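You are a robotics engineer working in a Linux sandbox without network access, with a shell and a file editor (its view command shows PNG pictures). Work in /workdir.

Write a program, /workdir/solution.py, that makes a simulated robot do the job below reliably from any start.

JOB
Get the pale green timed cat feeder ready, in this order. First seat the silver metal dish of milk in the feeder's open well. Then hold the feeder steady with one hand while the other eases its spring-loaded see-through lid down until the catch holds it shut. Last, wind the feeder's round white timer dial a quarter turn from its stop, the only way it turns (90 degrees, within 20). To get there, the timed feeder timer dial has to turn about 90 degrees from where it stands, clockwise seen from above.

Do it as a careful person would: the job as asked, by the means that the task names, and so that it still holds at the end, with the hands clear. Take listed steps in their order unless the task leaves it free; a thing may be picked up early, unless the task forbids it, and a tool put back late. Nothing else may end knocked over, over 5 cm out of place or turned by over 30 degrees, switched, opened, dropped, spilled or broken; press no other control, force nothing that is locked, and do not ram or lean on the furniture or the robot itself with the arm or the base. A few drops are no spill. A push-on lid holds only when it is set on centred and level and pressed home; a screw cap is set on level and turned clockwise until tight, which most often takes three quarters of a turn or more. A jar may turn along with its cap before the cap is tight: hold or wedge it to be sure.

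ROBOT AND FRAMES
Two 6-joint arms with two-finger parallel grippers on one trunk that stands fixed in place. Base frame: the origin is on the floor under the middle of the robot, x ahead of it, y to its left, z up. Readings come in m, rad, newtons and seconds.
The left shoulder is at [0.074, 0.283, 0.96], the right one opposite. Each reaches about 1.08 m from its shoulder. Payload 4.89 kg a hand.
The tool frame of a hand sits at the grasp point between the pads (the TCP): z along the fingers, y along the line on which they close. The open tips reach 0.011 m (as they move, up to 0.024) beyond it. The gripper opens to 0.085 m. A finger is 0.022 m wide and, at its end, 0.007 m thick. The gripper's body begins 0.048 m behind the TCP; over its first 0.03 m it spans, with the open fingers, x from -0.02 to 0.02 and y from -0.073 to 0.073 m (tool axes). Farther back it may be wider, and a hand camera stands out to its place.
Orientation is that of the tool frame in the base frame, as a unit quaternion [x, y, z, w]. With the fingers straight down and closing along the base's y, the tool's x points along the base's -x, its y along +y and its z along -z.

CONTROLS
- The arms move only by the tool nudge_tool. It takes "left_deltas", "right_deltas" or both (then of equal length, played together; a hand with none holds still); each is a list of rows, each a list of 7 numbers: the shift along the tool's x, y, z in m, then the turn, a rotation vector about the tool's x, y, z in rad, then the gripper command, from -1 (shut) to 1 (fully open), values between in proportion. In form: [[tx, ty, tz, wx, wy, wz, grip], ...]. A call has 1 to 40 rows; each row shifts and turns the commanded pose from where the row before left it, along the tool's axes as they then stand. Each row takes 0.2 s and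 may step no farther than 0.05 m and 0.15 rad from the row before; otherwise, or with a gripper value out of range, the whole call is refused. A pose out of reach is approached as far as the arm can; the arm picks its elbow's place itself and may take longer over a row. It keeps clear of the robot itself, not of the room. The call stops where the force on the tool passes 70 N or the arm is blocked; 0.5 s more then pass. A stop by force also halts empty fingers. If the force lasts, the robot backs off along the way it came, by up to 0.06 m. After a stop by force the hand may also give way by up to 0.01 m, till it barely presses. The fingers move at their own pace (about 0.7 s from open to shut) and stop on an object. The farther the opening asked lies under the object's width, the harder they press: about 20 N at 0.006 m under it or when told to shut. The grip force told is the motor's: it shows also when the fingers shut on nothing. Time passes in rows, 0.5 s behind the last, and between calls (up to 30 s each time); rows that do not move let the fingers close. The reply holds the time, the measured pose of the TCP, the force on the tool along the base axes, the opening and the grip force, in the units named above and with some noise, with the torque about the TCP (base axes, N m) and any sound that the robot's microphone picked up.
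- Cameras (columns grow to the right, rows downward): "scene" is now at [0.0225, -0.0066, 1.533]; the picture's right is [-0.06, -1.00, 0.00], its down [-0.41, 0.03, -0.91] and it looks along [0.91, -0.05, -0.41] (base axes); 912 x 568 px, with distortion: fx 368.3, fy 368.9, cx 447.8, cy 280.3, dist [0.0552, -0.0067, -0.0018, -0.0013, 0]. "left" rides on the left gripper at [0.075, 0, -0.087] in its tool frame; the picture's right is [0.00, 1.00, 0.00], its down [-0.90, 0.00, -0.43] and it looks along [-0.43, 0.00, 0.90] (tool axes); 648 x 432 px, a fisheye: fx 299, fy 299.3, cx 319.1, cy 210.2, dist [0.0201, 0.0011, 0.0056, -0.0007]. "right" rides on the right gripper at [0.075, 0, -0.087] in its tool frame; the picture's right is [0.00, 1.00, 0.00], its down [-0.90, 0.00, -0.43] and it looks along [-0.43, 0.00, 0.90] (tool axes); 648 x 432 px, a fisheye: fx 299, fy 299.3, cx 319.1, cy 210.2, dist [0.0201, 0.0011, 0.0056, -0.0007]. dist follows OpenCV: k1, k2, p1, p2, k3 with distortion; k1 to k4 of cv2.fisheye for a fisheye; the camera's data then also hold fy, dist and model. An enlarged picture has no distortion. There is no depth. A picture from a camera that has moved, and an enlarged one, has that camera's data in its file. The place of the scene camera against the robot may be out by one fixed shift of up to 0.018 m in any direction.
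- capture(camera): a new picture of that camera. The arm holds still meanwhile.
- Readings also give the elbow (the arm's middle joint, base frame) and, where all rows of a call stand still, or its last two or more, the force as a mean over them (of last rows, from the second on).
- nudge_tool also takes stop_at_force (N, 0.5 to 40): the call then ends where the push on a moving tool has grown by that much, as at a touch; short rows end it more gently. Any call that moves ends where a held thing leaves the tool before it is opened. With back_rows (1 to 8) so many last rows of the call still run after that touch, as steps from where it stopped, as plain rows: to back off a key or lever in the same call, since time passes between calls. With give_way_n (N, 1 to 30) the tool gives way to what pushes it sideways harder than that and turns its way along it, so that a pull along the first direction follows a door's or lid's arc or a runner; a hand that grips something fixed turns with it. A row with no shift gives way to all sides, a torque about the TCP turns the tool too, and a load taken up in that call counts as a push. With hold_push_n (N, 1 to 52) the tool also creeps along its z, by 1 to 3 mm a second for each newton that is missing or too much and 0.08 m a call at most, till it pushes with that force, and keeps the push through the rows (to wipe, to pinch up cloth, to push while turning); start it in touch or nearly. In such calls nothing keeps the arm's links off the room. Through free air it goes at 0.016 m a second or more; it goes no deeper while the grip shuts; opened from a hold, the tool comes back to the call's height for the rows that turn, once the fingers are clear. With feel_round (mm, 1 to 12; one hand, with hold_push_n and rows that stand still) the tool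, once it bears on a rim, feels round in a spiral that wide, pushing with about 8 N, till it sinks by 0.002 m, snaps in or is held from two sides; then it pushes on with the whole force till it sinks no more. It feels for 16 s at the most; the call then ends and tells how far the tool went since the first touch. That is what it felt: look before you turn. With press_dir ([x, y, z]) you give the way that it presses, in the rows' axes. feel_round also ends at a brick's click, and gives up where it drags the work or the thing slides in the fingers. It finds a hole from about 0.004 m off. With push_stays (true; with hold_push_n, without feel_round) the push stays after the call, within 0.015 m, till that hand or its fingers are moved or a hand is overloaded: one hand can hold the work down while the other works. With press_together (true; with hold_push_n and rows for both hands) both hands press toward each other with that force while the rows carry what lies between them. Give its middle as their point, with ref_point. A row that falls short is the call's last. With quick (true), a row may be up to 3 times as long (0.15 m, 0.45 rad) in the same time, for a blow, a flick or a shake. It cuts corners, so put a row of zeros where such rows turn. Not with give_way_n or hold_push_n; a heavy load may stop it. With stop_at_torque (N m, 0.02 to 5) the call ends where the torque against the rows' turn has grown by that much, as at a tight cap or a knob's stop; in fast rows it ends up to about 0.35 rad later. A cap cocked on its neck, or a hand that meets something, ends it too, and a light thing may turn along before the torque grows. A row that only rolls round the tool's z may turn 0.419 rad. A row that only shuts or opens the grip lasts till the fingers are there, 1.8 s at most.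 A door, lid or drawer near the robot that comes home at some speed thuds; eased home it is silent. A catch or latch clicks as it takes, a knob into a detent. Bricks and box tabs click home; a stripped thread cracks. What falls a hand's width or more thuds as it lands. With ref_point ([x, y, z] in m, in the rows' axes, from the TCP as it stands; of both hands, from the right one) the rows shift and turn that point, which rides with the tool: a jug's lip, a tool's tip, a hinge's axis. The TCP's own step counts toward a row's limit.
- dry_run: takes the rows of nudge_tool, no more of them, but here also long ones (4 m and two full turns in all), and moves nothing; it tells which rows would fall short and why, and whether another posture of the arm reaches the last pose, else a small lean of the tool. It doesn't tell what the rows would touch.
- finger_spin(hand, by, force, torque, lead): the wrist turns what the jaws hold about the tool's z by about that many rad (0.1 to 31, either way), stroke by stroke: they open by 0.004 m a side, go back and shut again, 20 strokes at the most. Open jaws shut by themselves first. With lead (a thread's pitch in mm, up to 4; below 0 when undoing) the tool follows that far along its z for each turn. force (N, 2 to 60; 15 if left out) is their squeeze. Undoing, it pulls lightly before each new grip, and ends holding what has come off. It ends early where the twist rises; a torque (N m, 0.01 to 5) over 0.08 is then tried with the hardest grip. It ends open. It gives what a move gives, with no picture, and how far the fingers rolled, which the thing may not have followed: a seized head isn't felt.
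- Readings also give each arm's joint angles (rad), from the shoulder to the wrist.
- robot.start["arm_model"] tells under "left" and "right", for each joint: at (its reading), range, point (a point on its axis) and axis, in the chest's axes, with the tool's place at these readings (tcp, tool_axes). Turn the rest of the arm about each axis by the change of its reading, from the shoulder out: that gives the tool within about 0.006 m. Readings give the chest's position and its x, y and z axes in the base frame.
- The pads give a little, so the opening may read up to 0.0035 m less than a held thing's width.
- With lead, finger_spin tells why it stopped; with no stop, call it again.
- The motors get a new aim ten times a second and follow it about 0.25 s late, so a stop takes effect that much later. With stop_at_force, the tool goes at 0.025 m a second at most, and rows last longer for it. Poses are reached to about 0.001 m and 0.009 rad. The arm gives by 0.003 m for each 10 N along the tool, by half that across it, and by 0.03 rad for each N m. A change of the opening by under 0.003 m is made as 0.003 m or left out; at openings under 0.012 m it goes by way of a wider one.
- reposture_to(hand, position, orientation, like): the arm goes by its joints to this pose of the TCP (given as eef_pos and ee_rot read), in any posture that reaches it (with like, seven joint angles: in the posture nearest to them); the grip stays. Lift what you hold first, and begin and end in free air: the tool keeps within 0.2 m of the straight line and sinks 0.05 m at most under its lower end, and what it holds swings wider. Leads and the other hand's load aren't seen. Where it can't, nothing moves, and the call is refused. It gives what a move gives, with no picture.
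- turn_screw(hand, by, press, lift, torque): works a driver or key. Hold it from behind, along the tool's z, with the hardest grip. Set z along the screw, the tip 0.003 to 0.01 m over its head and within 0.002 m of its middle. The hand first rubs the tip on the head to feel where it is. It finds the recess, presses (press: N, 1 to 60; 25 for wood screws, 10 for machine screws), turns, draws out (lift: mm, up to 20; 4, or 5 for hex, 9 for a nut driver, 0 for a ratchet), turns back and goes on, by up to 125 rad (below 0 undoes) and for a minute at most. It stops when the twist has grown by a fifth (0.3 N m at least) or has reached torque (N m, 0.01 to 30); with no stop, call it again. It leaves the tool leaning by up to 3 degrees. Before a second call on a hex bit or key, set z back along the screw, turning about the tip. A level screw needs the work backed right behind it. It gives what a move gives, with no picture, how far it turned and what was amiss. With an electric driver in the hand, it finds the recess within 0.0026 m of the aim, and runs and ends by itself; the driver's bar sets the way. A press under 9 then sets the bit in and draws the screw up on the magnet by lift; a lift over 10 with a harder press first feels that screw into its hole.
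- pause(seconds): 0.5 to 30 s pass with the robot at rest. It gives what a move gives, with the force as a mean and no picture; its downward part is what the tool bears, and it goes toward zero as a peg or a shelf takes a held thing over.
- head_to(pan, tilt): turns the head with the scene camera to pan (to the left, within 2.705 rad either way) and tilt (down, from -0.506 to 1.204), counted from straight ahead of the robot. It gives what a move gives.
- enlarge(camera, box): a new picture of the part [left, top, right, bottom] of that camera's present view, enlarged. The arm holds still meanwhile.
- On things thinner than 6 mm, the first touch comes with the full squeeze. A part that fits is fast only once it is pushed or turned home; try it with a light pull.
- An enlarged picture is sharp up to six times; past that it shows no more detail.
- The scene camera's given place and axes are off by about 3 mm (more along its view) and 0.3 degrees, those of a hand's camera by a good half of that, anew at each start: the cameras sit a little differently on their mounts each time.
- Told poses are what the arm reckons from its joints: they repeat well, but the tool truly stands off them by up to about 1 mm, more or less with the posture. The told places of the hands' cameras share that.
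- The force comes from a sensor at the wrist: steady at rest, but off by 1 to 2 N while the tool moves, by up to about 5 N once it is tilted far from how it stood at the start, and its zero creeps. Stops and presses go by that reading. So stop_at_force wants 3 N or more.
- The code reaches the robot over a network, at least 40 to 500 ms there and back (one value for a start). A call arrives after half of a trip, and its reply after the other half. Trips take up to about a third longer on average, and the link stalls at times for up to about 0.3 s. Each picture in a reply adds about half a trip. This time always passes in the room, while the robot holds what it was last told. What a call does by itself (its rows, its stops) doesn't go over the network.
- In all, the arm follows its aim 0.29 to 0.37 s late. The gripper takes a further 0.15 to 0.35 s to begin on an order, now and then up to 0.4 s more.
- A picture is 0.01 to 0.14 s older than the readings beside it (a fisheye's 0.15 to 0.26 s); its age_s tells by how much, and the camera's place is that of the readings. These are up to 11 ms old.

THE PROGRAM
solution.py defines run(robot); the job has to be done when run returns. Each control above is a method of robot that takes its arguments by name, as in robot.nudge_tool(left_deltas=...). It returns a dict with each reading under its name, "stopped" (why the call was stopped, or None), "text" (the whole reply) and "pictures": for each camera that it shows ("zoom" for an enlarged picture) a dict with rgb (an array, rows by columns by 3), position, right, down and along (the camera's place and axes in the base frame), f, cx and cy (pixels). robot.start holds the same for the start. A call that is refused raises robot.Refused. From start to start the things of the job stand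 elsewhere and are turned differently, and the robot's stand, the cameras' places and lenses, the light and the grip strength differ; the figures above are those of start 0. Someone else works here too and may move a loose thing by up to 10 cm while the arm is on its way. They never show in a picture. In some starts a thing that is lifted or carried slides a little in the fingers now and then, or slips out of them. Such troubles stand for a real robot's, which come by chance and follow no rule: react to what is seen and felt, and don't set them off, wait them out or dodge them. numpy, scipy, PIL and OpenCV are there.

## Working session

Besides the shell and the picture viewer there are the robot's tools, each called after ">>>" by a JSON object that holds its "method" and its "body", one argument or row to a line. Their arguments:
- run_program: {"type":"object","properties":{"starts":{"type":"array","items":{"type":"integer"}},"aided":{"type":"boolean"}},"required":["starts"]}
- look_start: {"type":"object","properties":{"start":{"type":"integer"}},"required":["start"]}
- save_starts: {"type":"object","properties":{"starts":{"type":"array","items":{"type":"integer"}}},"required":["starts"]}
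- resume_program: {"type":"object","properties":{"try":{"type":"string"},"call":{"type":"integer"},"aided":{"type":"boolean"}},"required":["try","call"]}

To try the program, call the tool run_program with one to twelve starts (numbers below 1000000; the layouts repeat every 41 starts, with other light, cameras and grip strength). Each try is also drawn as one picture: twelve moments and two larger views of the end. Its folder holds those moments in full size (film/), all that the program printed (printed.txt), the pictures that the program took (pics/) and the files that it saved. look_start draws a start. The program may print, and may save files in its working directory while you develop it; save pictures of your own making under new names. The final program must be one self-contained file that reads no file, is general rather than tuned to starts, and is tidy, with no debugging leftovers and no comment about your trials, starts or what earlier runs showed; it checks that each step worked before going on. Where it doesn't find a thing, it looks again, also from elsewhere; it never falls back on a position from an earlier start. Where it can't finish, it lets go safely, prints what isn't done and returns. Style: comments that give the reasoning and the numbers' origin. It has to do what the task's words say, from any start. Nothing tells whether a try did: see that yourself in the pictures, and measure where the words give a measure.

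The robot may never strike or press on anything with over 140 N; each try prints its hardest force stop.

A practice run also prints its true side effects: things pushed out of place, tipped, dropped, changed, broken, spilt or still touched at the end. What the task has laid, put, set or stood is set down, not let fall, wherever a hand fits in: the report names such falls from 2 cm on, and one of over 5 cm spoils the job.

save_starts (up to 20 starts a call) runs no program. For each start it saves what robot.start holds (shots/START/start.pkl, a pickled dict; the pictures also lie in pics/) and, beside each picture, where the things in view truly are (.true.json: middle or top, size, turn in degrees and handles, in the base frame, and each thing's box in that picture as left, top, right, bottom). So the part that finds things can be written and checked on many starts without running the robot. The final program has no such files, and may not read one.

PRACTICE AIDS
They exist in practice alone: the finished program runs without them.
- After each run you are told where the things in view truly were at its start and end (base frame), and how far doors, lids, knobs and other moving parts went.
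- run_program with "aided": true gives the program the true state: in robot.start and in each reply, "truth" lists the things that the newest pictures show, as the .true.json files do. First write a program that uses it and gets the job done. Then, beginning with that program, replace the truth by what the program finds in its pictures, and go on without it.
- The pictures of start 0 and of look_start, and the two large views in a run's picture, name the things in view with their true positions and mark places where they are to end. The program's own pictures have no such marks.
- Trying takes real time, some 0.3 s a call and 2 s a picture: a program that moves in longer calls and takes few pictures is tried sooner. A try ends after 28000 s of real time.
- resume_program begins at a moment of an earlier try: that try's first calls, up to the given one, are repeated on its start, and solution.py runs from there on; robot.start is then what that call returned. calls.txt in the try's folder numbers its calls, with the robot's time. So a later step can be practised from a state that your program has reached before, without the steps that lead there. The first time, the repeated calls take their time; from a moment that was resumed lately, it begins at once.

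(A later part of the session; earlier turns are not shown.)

>>> {"method": "run_program", "body": {
  "starts": [40,492000,492042,492084,300001,492006,777777,492009,492013,492015,492021,492034]
}}

```text
start 40: the program ran to its end; ended at 126 s after 49 calls; force stops 0; side effects: none; picture: runs/029_start40/film.png
truly, at the start (base frame, m): feeder dish middle [0.895, -0.171, 0.838], turned -90.0 degrees; timed feeder well top [0.864, 0.182, 0.811], turned 8.0 degrees; timed feeder middle [0.87, 0.142, 0.83], turned 8.0 degrees; timed feeder lid middle [0.851, 0.282, 0.942], turned to 105.0 degrees (shut 0.0, open 105.0); timed feeder timer dial middle [0.847, 0.055, 0.872], turned to 0.0 degrees (shut 0.0, open 240.0); food scale tare button middle [0.791, -0.226, 0.819], slid to -0.0 (shut 0.0, open 0.002)
truly, at the end (base frame, m): feeder dish middle [0.866, 0.175, 0.831], turned -92.0 degrees; timed feeder well top [0.865, 0.18, 0.811], turned 9.0 degrees; timed feeder middle [0.871, 0.141, 0.83], turned 9.0 degrees; timed feeder lid middle [0.865, 0.182, 0.865], turned to -0.0 degrees (shut 0.0, open 105.0); timed feeder timer dial middle [0.848, 0.053, 0.872], turned to 93.4 degrees (shut 0.0, open 240.0); timed feeder catch key middle [0.932, 0.069, 0.863], slid to -0.0 (shut 0.0, open 0.002); food scale middle [0.877, -0.171, 0.809], turned -90.0 degrees; kibble jar middle [1.087, -0.05, 0.87], turned -90.0 degrees; food scale tare button middle [0.791, -0.226, 0.819], slid to -0.0 (shut 0.0, open 0.002)
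truly, parts that move: timed feeder lid turns from 0 (shut) to 105 (open) degrees: 105 at the start, -0 to 105 on the way, -0 at the end; timed feeder timer dial turns from 0 (shut) to 240 (open) degrees: 0 at the start, 0 to 100.8 on the way, 93.4 at the end; food scale tare button slides from 0 (shut) to 2 (open) mm: -0 at the start, -0 to -0 on the way, -0 at the end; timed feeder catch key slides from 0 (shut) to 2 (open) mm: -0 at the start, -0 to -0 on the way, -0 at the end; spinning cat toy power switch turns from 0 (shut) to 24 (open) degrees: -0 at the start, -0 to -0 on the way, -0 at the end; spinning cat toy arm turns from 0 (shut) to 360 (open) degrees: 0 at the start, 0 to 0 on the way, 0 at the end; left cat cabinet door turns from 0 (shut) to 105 (open) degrees: 0 at the start, 0 to 0 on the way, 0 at the end

start 492000: the program ran to its end; ended at 124 s after 50 calls; force stops 0; side effects: none; picture: runs/029_start492000/film.png
truly, at the start (base frame, m): feeder dish middle [0.846, -0.1, 0.838], turned -90.0 degrees; timed feeder well top [0.916, 0.218, 0.811], turned -90.0 degrees; timed feeder middle [0.876, 0.218, 0.83], turned -90.0 degrees; timed feeder lid middle [1.018, 0.217, 0.942], turned to 105.0 degrees (shut 0.0, open 105.0); timed feeder timer dial middle [0.793, 0.253, 0.872], turned to 0.0 degrees (shut 0.0, open 240.0); food scale tare button middle [0.742, -0.155, 0.819], slid to -0.0 (shut 0.0, open 0.002); timed feeder catch key middle [0.796, 0.168, 0.863], slid to -0.0 (shut 0.0, open 0.002); food bowl middle [0.788, -0.31, 0.821], turned -90.0 degrees; food scale middle [0.828, -0.1, 0.809], turned -90.0 degrees
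truly, at the end (base frame, m): feeder dish middle [0.917, 0.217, 0.831], turned -92.0 degrees; timed feeder well top [0.917, 0.218, 0.811], turned -90.0 degrees; timed feeder middle [0.877, 0.218, 0.83], turned -90.0 degrees; timed feeder lid middle [0.918, 0.217, 0.865], turned to -0.0 degrees (shut 0.0, open 105.0); timed feeder timer dial middle [0.794, 0.253, 0.872], turned to 93.4 degrees (shut 0.0, open 240.0); timed feeder catch key middle [0.797, 0.168, 0.863], slid to -0.0 (shut 0.0, open 0.002); food scale middle [0.828, -0.1, 0.809], turned -90.0 degrees; food scale tare button middle [0.742, -0.155, 0.819], slid to -0.0 (shut 0.0, open 0.002)
truly, parts that move: timed feeder lid turns from 0 (shut) to 105 (open) degrees: 105 at the start, -0 to 105 on the way, -0 at the end; timed feeder timer dial turns from 0 (shut) to 240 (open) degrees: 0 at the start, 0 to 100.1 on the way, 93.4 at the end; food scale tare button slides from 0 (shut) to 2 (open) mm: -0 at the start, -0 to -0 on the way, -0 at the end; timed feeder catch key slides from 0 (shut) to 2 (open) mm: -0 at the start, -0 to -0 on the way, -0 at the end

start 492042: the program ran to its end; ended at 129 s after 50 calls; force stops 0; side effects: none; picture: runs/029_start492042/film.png
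truly, at the start (base frame, m): feeder dish middle [0.895, -0.011, 0.838], turned -90.0 degrees; timed feeder well top [0.906, 0.221, 0.811], turned -84.0 degrees; timed feeder middle [0.866, 0.217, 0.83], turned -84.0 degrees; timed feeder lid middle [1.007, 0.232, 0.942], turned to 105.0 degrees (shut 0.0, open 105.0); timed feeder timer dial middle [0.78, 0.243, 0.872], turned to 0.0 degrees (shut 0.0, open 240.0); timed feeder catch key middle [0.792, 0.159, 0.863], slid to -0.0 (shut 0.0, open 0.002)
truly, at the end (base frame, m): feeder dish middle [0.902, 0.222, 0.831], turned -90.0 degrees; timed feeder well top [0.902, 0.221, 0.811], turned -83.0 degrees; timed feeder middle [0.862, 0.217, 0.83], turned -83.0 degrees; timed feeder lid middle [0.904, 0.221, 0.865], turned to -0.0 degrees (shut 0.0, open 105.0); timed feeder timer dial middle [0.776, 0.242, 0.872], turned to 93.1 degrees (shut 0.0, open 240.0); timed feeder catch key middle [0.789, 0.158, 0.863], slid to -0.0 (shut 0.0, open 0.002); food scale middle [0.877, -0.011, 0.809], turned -90.0 degrees; food scale tare button middle [0.791, -0.066, 0.819], slid to -0.0 (shut 0.0, open 0.002)
truly, parts that move: timed feeder lid turns from 0 (shut) to 105 (open) degrees: 105 at the start, -0 to 105 on the way, -0 at the end; timed feeder timer dial turns from 0 (shut) to 240 (open) degrees: 0 at the start, 0 to 100.5 on the way, 93.1 at the end; timed feeder catch key slides from 0 (shut) to 2 (open) mm: -0 at the start, -0 to -0 on the way, -0 at the end; food scale tare button slides from 0 (shut) to 2 (open) mm: -0 at the start, -0 to -0 on the way, -0 at the end; left cat cabinet door turns from 0 (shut) to 105 (open) degrees: 0 at the start, 0 to 0 on the way, 0 at the end

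start 492084: the program ran to its end; ended at 135 s after 50 calls; force stops 0; side effects: none; picture: runs/029_start492084/film.png
truly, at the start (base frame, m): feeder dish middle [0.845, -0.028, 0.838], turned -90.0 degrees; timed feeder well top [1.019, 0.18, 0.811], turned -178.0 degrees; timed feeder middle [1.018, 0.22, 0.83], turned -178.0 degrees; timed feeder lid middle [1.022, 0.078, 0.942], turned to 105.0 degrees (shut 0.0, open 105.0); timed feeder timer dial middle [1.05, 0.304, 0.872], turned to 0.0 degrees (shut 0.0, open 240.0)
truly, at the end (base frame, m): feeder dish middle [1.019, 0.183, 0.831], turned -84.0 degrees; timed feeder well top [1.019, 0.181, 0.811], turned -178.0 degrees; timed feeder middle [1.018, 0.221, 0.83], turned -178.0 degrees; timed feeder lid middle [1.019, 0.179, 0.865], turned to -0.0 degrees (shut 0.0, open 105.0); timed feeder timer dial middle [1.049, 0.305, 0.872], turned to 93.2 degrees (shut 0.0, open 240.0); timed feeder catch key middle [0.965, 0.299, 0.863], slid to -0.0 (shut 0.0, open 0.002); cat basket middle [0.915, 0.665, 0.947], turned -90.0 degrees; kibble jar middle [1.037, -0.05, 0.87], turned -90.0 degrees; food scale middle [0.827, -0.028, 0.809], turned -90.0 degrees
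truly, parts that move: timed feeder lid turns from 0 (shut) to 105 (open) degrees: 105 at the start, -0 to 105 on the way, -0 at the end; timed feeder timer dial turns from 0 (shut) to 240 (open) degrees: 0 at the start, 0 to 101 on the way, 93.2 at the end; timed feeder catch key slides from 0 (shut) to 2 (open) mm: -0 at the start, -0 to -0 on the way, -0 at the end; food scale tare button slides from 0 (shut) to 2 (open) mm: -0 at the start, -0 to -0 on the way, -0 at the end; left cat cabinet door turns from 0 (shut) to 105 (open) degrees: 0 at the start, 0 to 0 on the way, 0 at the end

start 300001: the program ran to its end; ended at 117 s after 49 calls; force stops 0; side effects: none; picture: runs/029_start300001/film.png
truly, at the start (base frame, m): feeder dish middle [0.845, -0.083, 0.838], turned -90.0 degrees; timed feeder well top [0.863, 0.142, 0.811], turned -78.0 degrees; timed feeder middle [0.824, 0.134, 0.83], turned -78.0 degrees; timed feeder lid middle [0.963, 0.162, 0.942], turned to 105.0 degrees (shut 0.0, open 105.0); timed feeder timer dial middle [0.736, 0.151, 0.872], turned to 0.0 degrees (shut 0.0, open 240.0); timed feeder catch key middle [0.756, 0.069, 0.863], slid to -0.0 (shut 0.0, open 0.002)
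truly, at the end (base frame, m): feeder dish middle [0.865, 0.14, 0.831], turned -89.0 degrees; timed feeder well top [0.864, 0.141, 0.811], turned -78.0 degrees; timed feeder middle [0.825, 0.133, 0.83], turned -78.0 degrees; timed feeder lid middle [0.865, 0.141, 0.865], turned to -0.0 degrees (shut 0.0, open 105.0); timed feeder timer dial middle [0.736, 0.151, 0.872], turned to 93.4 degrees (shut 0.0, open 240.0); timed feeder catch key middle [0.756, 0.068, 0.863], slid to -0.0 (shut 0.0, open 0.002); food scale middle [0.827, -0.083, 0.809], turned -90.0 degrees; food scale tare button middle [0.741, -0.138, 0.819], slid to -0.0 (shut 0.0, open 0.002); kibble jar middle [1.037, -0.1, 0.87], turned -90.0 degrees
truly, parts that move: timed feeder lid turns from 0 (shut) to 105 (open) degrees: 105 at the start, -0 to 105 on the way, -0 at the end; timed feeder timer dial turns from 0 (shut) to 240 (open) degrees: 0 at the start, 0 to 100.2 on the way, 93.4 at the end; timed feeder catch key slides from 0 (shut) to 2 (open) mm: -0 at the start, -0 to -0 on the way, -0 at the end; food scale tare button slides from 0 (shut) to 2 (open) mm: -0 at the start, -0 to -0 on the way, -0 at the end; left cat cabinet door turns from 0 (shut) to 105 (open) degrees: 0 at the start, 0 to 0 on the way, 0 at the end

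start 492006: the program ran to its end; ended at 129 s after 51 calls; force stops 0; side effects: none; picture: runs/029_start492006/film.png
truly, at the start (base frame, m): feeder dish middle [0.89, -0.2, 0.838], turned -90.0 degrees; timed feeder well top [0.931, 0.132, 0.811], turned 48.0 degrees; timed feeder middle [0.961, 0.105, 0.83], turned 48.0 degrees; timed feeder lid middle [0.857, 0.201, 0.942], turned to 105.0 degrees (shut 0.0, open 105.0); timed feeder timer dial middle [0.999, 0.023, 0.872], turned to 0.0 degrees (shut 0.0, open 240.0); food scale tare button middle [0.786, -0.255, 0.819], slid to -0.0 (shut 0.0, open 0.002)
truly, at the end (base frame, m): feeder dish middle [0.929, 0.133, 0.831], turned -71.0 degrees; timed feeder well top [0.931, 0.132, 0.811], turned 47.0 degrees; timed feeder middle [0.96, 0.105, 0.83], turned 47.0 degrees; timed feeder lid middle [0.93, 0.133, 0.865], turned to -0.0 degrees (shut 0.0, open 105.0); timed feeder timer dial middle [0.997, 0.023, 0.872], turned to 93.7 degrees (shut 0.0, open 240.0); timed feeder catch key middle [1.053, 0.087, 0.863], slid to -0.0 (shut 0.0, open 0.002); kibble jar middle [1.037, -0.15, 0.87], turned -90.0 degrees; food scale middle [0.872, -0.2, 0.809], turned -90.0 degrees; food scale tare button middle [0.786, -0.255, 0.819], slid to -0.0 (shut 0.0, open 0.002); water jug middle [1.072, -0.38, 0.872], turned -90.0 degrees
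truly, parts that move: timed feeder lid turns from 0 (shut) to 105 (open) degrees: 105 at the start, -0 to 105 on the way, -0 at the end; timed feeder timer dial turns from 0 (shut) to 240 (open) degrees: 0 at the start, 0 to 101 on the way, 93.7 at the end; food scale tare button slides from 0 (shut) to 2 (open) mm: -0 at the start, -0 to -0 on the way, -0 at the end; timed feeder catch key slides from 0 (shut) to 2 (open) mm: -0 at the start, -0 to -0 on the way, -0 at the end

start 777777: the program ran to its end; ended at 143 s after 48 calls; force stops 0; side effects: none; picture: runs/029_start777777/film.png
truly, at the start (base frame, m): feeder dish middle [0.795, -0.049, 0.838], turned -90.0 degrees; timed feeder well top [0.811, 0.174, 0.811], turned 180.0 degrees; timed feeder middle [0.811, 0.214, 0.83], turned 180.0 degrees; timed feeder lid middle [0.81, 0.072, 0.942], turned to 105.0 degrees (shut 0.0, open 105.0); timed feeder timer dial middle [0.846, 0.297, 0.872], turned to 0.0 degrees (shut 0.0, open 240.0); timed feeder catch key middle [0.761, 0.294, 0.863], slid to -0.0 (shut 0.0, open 0.002)
truly, at the end (base frame, m): feeder dish middle [0.81, 0.17, 0.831], turned -123.0 degrees; timed feeder well top [0.811, 0.174, 0.811], turned 180.0 degrees; timed feeder middle [0.811, 0.214, 0.83], turned 180.0 degrees; timed feeder lid middle [0.81, 0.172, 0.865], turned to -0.0 degrees (shut 0.0, open 105.0); timed feeder timer dial middle [0.846, 0.297, 0.872], turned to 92.3 degrees (shut 0.0, open 240.0); timed feeder catch key middle [0.761, 0.294, 0.863], slid to -0.0 (shut 0.0, open 0.002); cat basket middle [0.865, 0.665, 0.947], turned -90.0 degrees; food scale middle [0.777, -0.049, 0.809], turned -90.0 degrees; kibble jar middle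 [0.987, -0.05, 0.87], turned -90.0 degrees; food scale tare button middle [0.691, -0.104, 0.819], slid to -0.0 (shut 0.0, open 0.002)
truly, parts that move: timed feeder lid turns from 0 (shut) to 105 (open) degrees: 105 at the start, -0 to 105 on the way, -0 at the end; timed feeder timer dial turns from 0 (shut) to 240 (open) degrees: 0 at the start, 0 to 99.9 on the way, 92.3 at the end; timed feeder catch key slides from 0 (shut) to 2 (open) mm: -0 at the start, -0 to -0 on the way, -0 at the end; food scale tare button slides from 0 (shut) to 2 (open) mm: -0 at the start, -0 to -0 on the way, -0 at the end

start 492009: the program ran to its end; ended at 132 s after 50 calls; force stops 0; side effects: none; picture: runs/029_start492009/film.png
truly, at the start (base frame, m): feeder dish middle [0.895, -0.104, 0.838], turned -90.0 degrees; timed feeder well top [0.929, 0.115, 0.811], turned 145.0 degrees; timed feeder middle [0.952, 0.148, 0.83], turned 145.0 degrees; timed feeder lid middle [0.871, 0.032, 0.942], turned to 105.0 degrees (shut 0.0, open 105.0); timed feeder timer dial middle [1.028, 0.196, 0.872], turned to 0.0 degrees (shut 0.0, open 240.0)
truly, at the end (base frame, m): feeder dish middle [0.931, 0.114, 0.831], turned -130.0 degrees; timed feeder well top [0.93, 0.115, 0.811], turned 145.0 degrees; timed feeder middle [0.953, 0.147, 0.83], turned 145.0 degrees; timed feeder lid middle [0.928, 0.114, 0.865], turned to -0.0 degrees (shut 0.0, open 105.0); timed feeder timer dial middle [1.029, 0.195, 0.872], turned to 93.6 degrees (shut 0.0, open 240.0); timed feeder catch key middle [0.958, 0.242, 0.863], slid to -0.0 (shut 0.0, open 0.002); kibble jar middle [1.087, -0.1, 0.87], turned -90.0 degrees; food scale middle [0.877, -0.104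, 0.809], turned -90.0 degrees; cat basket middle [0.965, 0.615, 0.947], turned -90.0 degrees; food scale tare button middle [0.791, -0.159, 0.819], slid to -0.0 (shut 0.0, open 0.002)
truly, parts that move: timed feeder lid turns from 0 (shut) to 105 (open) degrees: 105 at the start, -0 to 105 on the way, -0 at the end; timed feeder timer dial turns from 0 (shut) to 240 (open) degrees: 0 at the start, 0 to 101 on the way, 93.6 at the end; timed feeder catch key slides from 0 (shut) to 2 (open) mm: -0 at the start, -0 to -0 on the way, -0 at the end; food scale tare button slides from 0 (shut) to 2 (open) mm: -0 at the start, -0 to -0 on the way, -0 at the end

start 492013: the program ran to its end; ended at 132 s after 50 calls; force stops 0; side effects: none; picture: runs/029_start492013/film.png
truly, at the start (base frame, m): feeder dish middle [0.845, -0.273, 0.838], turned -90.0 degrees; timed feeder well top [0.946, -0.002, 0.811], turned 177.0 degrees; timed feeder middle [0.948, 0.038, 0.83], turned 177.0 degrees; timed feeder lid middle [0.94, -0.103, 0.942], turned to 105.0 degrees (shut 0.0, open 105.0); timed feeder timer dial middle [0.987, 0.119, 0.872], turned to 0.0 degrees (shut 0.0, open 240.0); timed feeder catch key middle [0.902, 0.121, 0.863], slid to -0.0 (shut 0.0, open 0.002)
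truly, at the end (base frame, m): feeder dish middle [0.949, 0.001, 0.831], turned -104.0 degrees; timed feeder well top [0.946, -0.001, 0.811], turned 177.0 degrees; timed feeder middle [0.948, 0.039, 0.83], turned 177.0 degrees; timed feeder lid middle [0.945, -0.002, 0.865], turned to -0.0 degrees (shut 0.0, open 105.0); timed feeder timer dial middle [0.987, 0.12, 0.872], turned to 93.5 degrees (shut 0.0, open 240.0); timed feeder catch key middle [0.902, 0.122, 0.863], slid to -0.0 (shut 0.0, open 0.002); kibble jar middle [1.037, -0.15, 0.87], turned -90.0 degrees; cat basket middle [0.915, 0.565, 0.947], turned -90.0 degrees; food scale tare button middle [0.741, -0.328, 0.819], slid to -0.0 (shut 0.0, open 0.002)
truly, parts that move: timed feeder lid turns from 0 (shut) to 105 (open) degrees: 105 at the start, -0 to 105 on the way, -0 at the end; timed feeder timer dial turns from 0 (shut) to 240 (open) degrees: 0 at the start, 0 to 100.6 on the way, 93.5 at the end; timed feeder catch key slides from 0 (shut) to 2 (open) mm: -0 at the start, -0 to -0 on the way, -0 at the end; food scale tare button slides from 0 (shut) to 2 (open) mm: -0 at the start, -0 to -0 on the way, -0 at the end; spinning cat toy power switch turns from 0 (shut) to 24 (open) degrees: -0 at the start, -0 to -0 on the way, -0 at the end; spinning cat toy arm turns from 0 (shut) to 360 (open) degrees: 0 at the start, 0 to 0 on the way, 0 at the end

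start 492015: the program ran to its end; ended at 138 s after 51 calls; force stops 0; side effects: none; picture: runs/029_start492015/film.png
truly, at the start (base frame, m): feeder dish middle [0.845, -0.091, 0.838], turned -90.0 degrees; timed feeder well top [0.893, 0.189, 0.811], turned 84.0 degrees; timed feeder middle [0.933, 0.185, 0.83], turned 84.0 degrees; timed feeder lid middle [0.792, 0.202, 0.942], turned to 105.0 degrees (shut 0.0, open 105.0); timed feeder timer dial middle [1.012, 0.141, 0.872], turned to 0.0 degrees (shut 0.0, open 240.0); food scale tare button middle [0.741, -0.146, 0.819], slid to -0.0 (shut 0.0, open 0.002); food bowl middle [0.787, -0.301, 0.821], turned -90.0 degrees; food scale middle [0.827, -0.091, 0.809], turned -90.0 degrees
truly, at the end (base frame, m): feeder dish middle [0.892, 0.183, 0.831], turned -80.0 degrees; timed feeder well top [0.893, 0.19, 0.811], turned 84.0 degrees; timed feeder middle [0.933, 0.186, 0.83], turned 84.0 degrees; timed feeder lid middle [0.891, 0.191, 0.865], turned to -0.0 degrees (shut 0.0, open 105.0); timed feeder timer dial middle [1.011, 0.142, 0.872], turned to 94.4 degrees (shut 0.0, open 240.0); timed feeder catch key middle [1.018, 0.227, 0.863], slid to -0.0 (shut 0.0, open 0.002); kibble jar middle [1.037, -0.1, 0.87], turned -90.0 degrees; food scale middle [0.827, -0.091, 0.809], turned -90.0 degrees; food scale tare button middle [0.741, -0.146, 0.819], slid to -0.0 (shut 0.0, open 0.002); water jug middle [1.027, -0.271, 0.872], turned -90.0 degrees
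truly, parts that move: timed feeder lid turns from 0 (shut) to 105 (open) degrees: 105 at the start, -0 to 105 on the way, -0 at the end; timed feeder timer dial turns from 0 (shut) to 240 (open) degrees: 0 at the start, 0 to 101.1 on the way, 94.4 at the end; food scale tare button slides from 0 (shut) to 2 (open) mm: -0 at the start, -0 to -0 on the way, -0 at the end; timed feeder catch key slides from 0 (shut) to 2 (open) mm: -0 at the start, -0 to -0 on the way, -0 at the end

start 492021: the program ran to its end; ended at 151 s after 52 calls; force stops 0; side effects: none; picture: runs/029_start492021/film.png
truly, at the start (base frame, m): feeder dish middle [0.895, -0.234, 0.838], turned -90.0 degrees; timed feeder well top [0.933, 0.082, 0.811], turned 129.0 degrees; timed feeder middle [0.964, 0.107, 0.83], turned 129.0 degrees; timed feeder lid middle [0.854, 0.018, 0.942], turned to 105.0 degrees (shut 0.0, open 105.0); timed feeder timer dial middle [1.05, 0.132, 0.872], turned to 0.0 degrees (shut 0.0, open 240.0); food scale tare button middle [0.791, -0.289, 0.819], slid to -0.0 (shut 0.0, open 0.002)
truly, at the end (base frame, m): feeder dish middle [0.931, 0.074, 0.831], turned -125.0 degrees; timed feeder well top [0.933, 0.082, 0.811], turned 129.0 degrees; timed feeder middle [0.964, 0.107, 0.83], turned 129.0 degrees; timed feeder lid middle [0.932, 0.081, 0.865], turned to -0.0 degrees (shut 0.0, open 105.0); timed feeder timer dial middle [1.051, 0.133, 0.872], turned to 95.3 degrees (shut 0.0, open 240.0); timed feeder catch key middle [0.994, 0.196, 0.863], slid to -0.0 (shut 0.0, open 0.002); kibble jar middle [1.087, -0.15, 0.87], turned -90.0 degrees; cat basket middle [0.965, 0.565, 0.947], turned -90.0 degrees; food scale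 middle [0.877, -0.234, 0.809], turned -90.0 degrees
truly, parts that move: timed feeder lid turns from 0 (shut) to 105 (open) degrees: 105 at the start, -0 to 105 on the way, -0 at the end; timed feeder timer dial turns from 0 (shut) to 240 (open) degrees: 0 at the start, 0 to 102.3 on the way, 95.3 at the end; food scale tare button slides from 0 (shut) to 2 (open) mm: -0 at the start, -0 to -0 on the way, -0 at the end; timed feeder catch key slides from 0 (shut) to 2 (open) mm: -0 at the start, -0 to -0 on the way, -0 at the end

start 492034: the program ran to its end; ended at 144 s after 50 calls; force stops 0; side effects: none; picture: runs/029_start492034/film.png
truly, at the start (base frame, m): feeder dish middle [0.895, -0.04, 0.838], turned -90.0 degrees; timed feeder well top [0.952, 0.194, 0.811], turned -105.0 degrees; timed feeder middle [0.913, 0.204, 0.83], turned -105.0 degrees; timed feeder lid middle [1.049, 0.166, 0.942], turned to 105.0 degrees (shut 0.0, open 105.0); timed feeder timer dial middle [0.842, 0.26, 0.872], turned to 0.0 degrees (shut 0.0, open 240.0)
truly, at the end (base frame, m): feeder dish middle [0.952, 0.192, 0.831], turned -89.0 degrees; timed feeder well top [0.951, 0.193, 0.811], turned -105.0 degrees; timed feeder middle [0.913, 0.204, 0.83], turned -105.0 degrees; timed feeder lid middle [0.952, 0.192, 0.865], turned to -0.0 degrees (shut 0.0, open 105.0); timed feeder timer dial middle [0.842, 0.259, 0.872], turned to 92.4 degrees (shut 0.0, open 240.0); timed feeder catch key middle [0.822, 0.176, 0.863], slid to -0.0 (shut 0.0, open 0.002); food scale middle [0.877, -0.04, 0.809], turned -90.0 degrees; food scale tare button middle [0.791, -0.095, 0.819], slid to -0.0 (shut 0.0, open 0.002); cat basket middle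 [0.965, 0.665, 0.947], turned -90.0 degrees; kibble jar middle [1.087, -0.05, 0.87], turned -90.0 degrees
truly, parts that move: timed feeder lid turns from 0 (shut) to 105 (open) degrees: 105 at the start, -0 to 105 on the way, -0 at the end; timed feeder timer dial turns from 0 (shut) to 240 (open) degrees: 0 at the start, 0 to 100.1 on the way, 92.4 at the end; timed feeder catch key slides from 0 (shut) to 2 (open) mm: -0 at the start, -0 to -0 on the way, -0 at the end; food scale tare button slides from 0 (shut) to 2 (open) mm: -0 at the start, -0 to -0 on the way, -0 at the end
```

View /workdir/runs/029_start40/film.png

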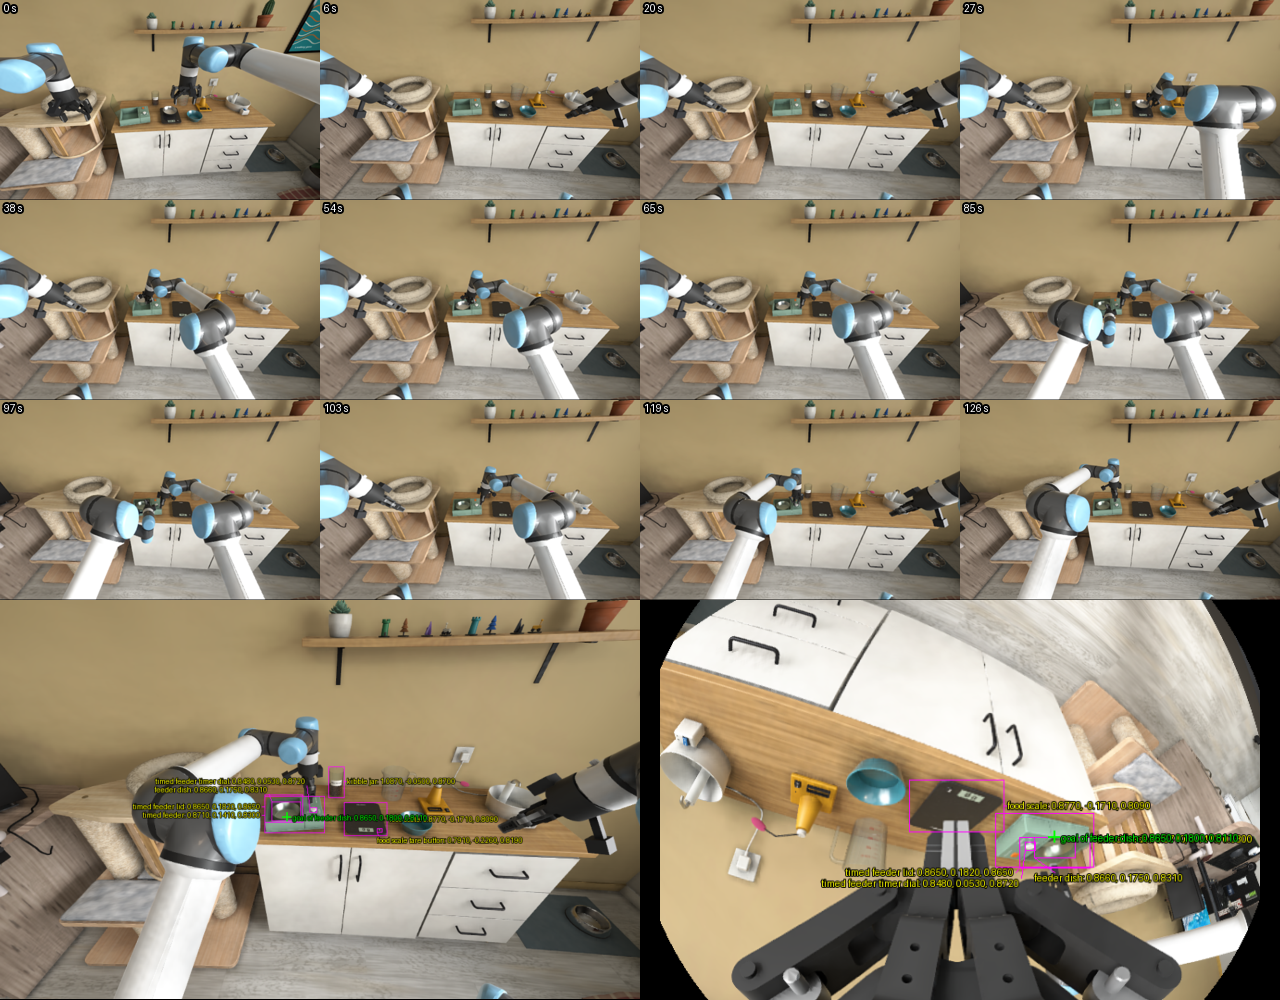

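```bash
cd /workdir; cmp solution.py runs/029_start40/solution.py && cmp solution.py runs/028_start37/solution.py && echo same; cat runs/02[89]_start*/printed.txt | sort | uniq -c | head; grep -nE "STAT|pickle|open\(|truth|inspect|^import|^from|print\(" solution.py; grep -niE "#.*(trial|start [0-9]|earlier run|debug|todo)" solution.py; awk 'length>120' solution.py | wc -l
```

```text
same
9:from collections import namedtuple
10:from functools import partial
12:import cv2
13:import numpy as np
14:from scipy.spatial.transform import Rotation, Slerp
1434:            print(f"Setback: {reason}")
1446:            print(f"Not done: {', '.join(name for name, _ in steps[done:])} ({reason})")
0
```

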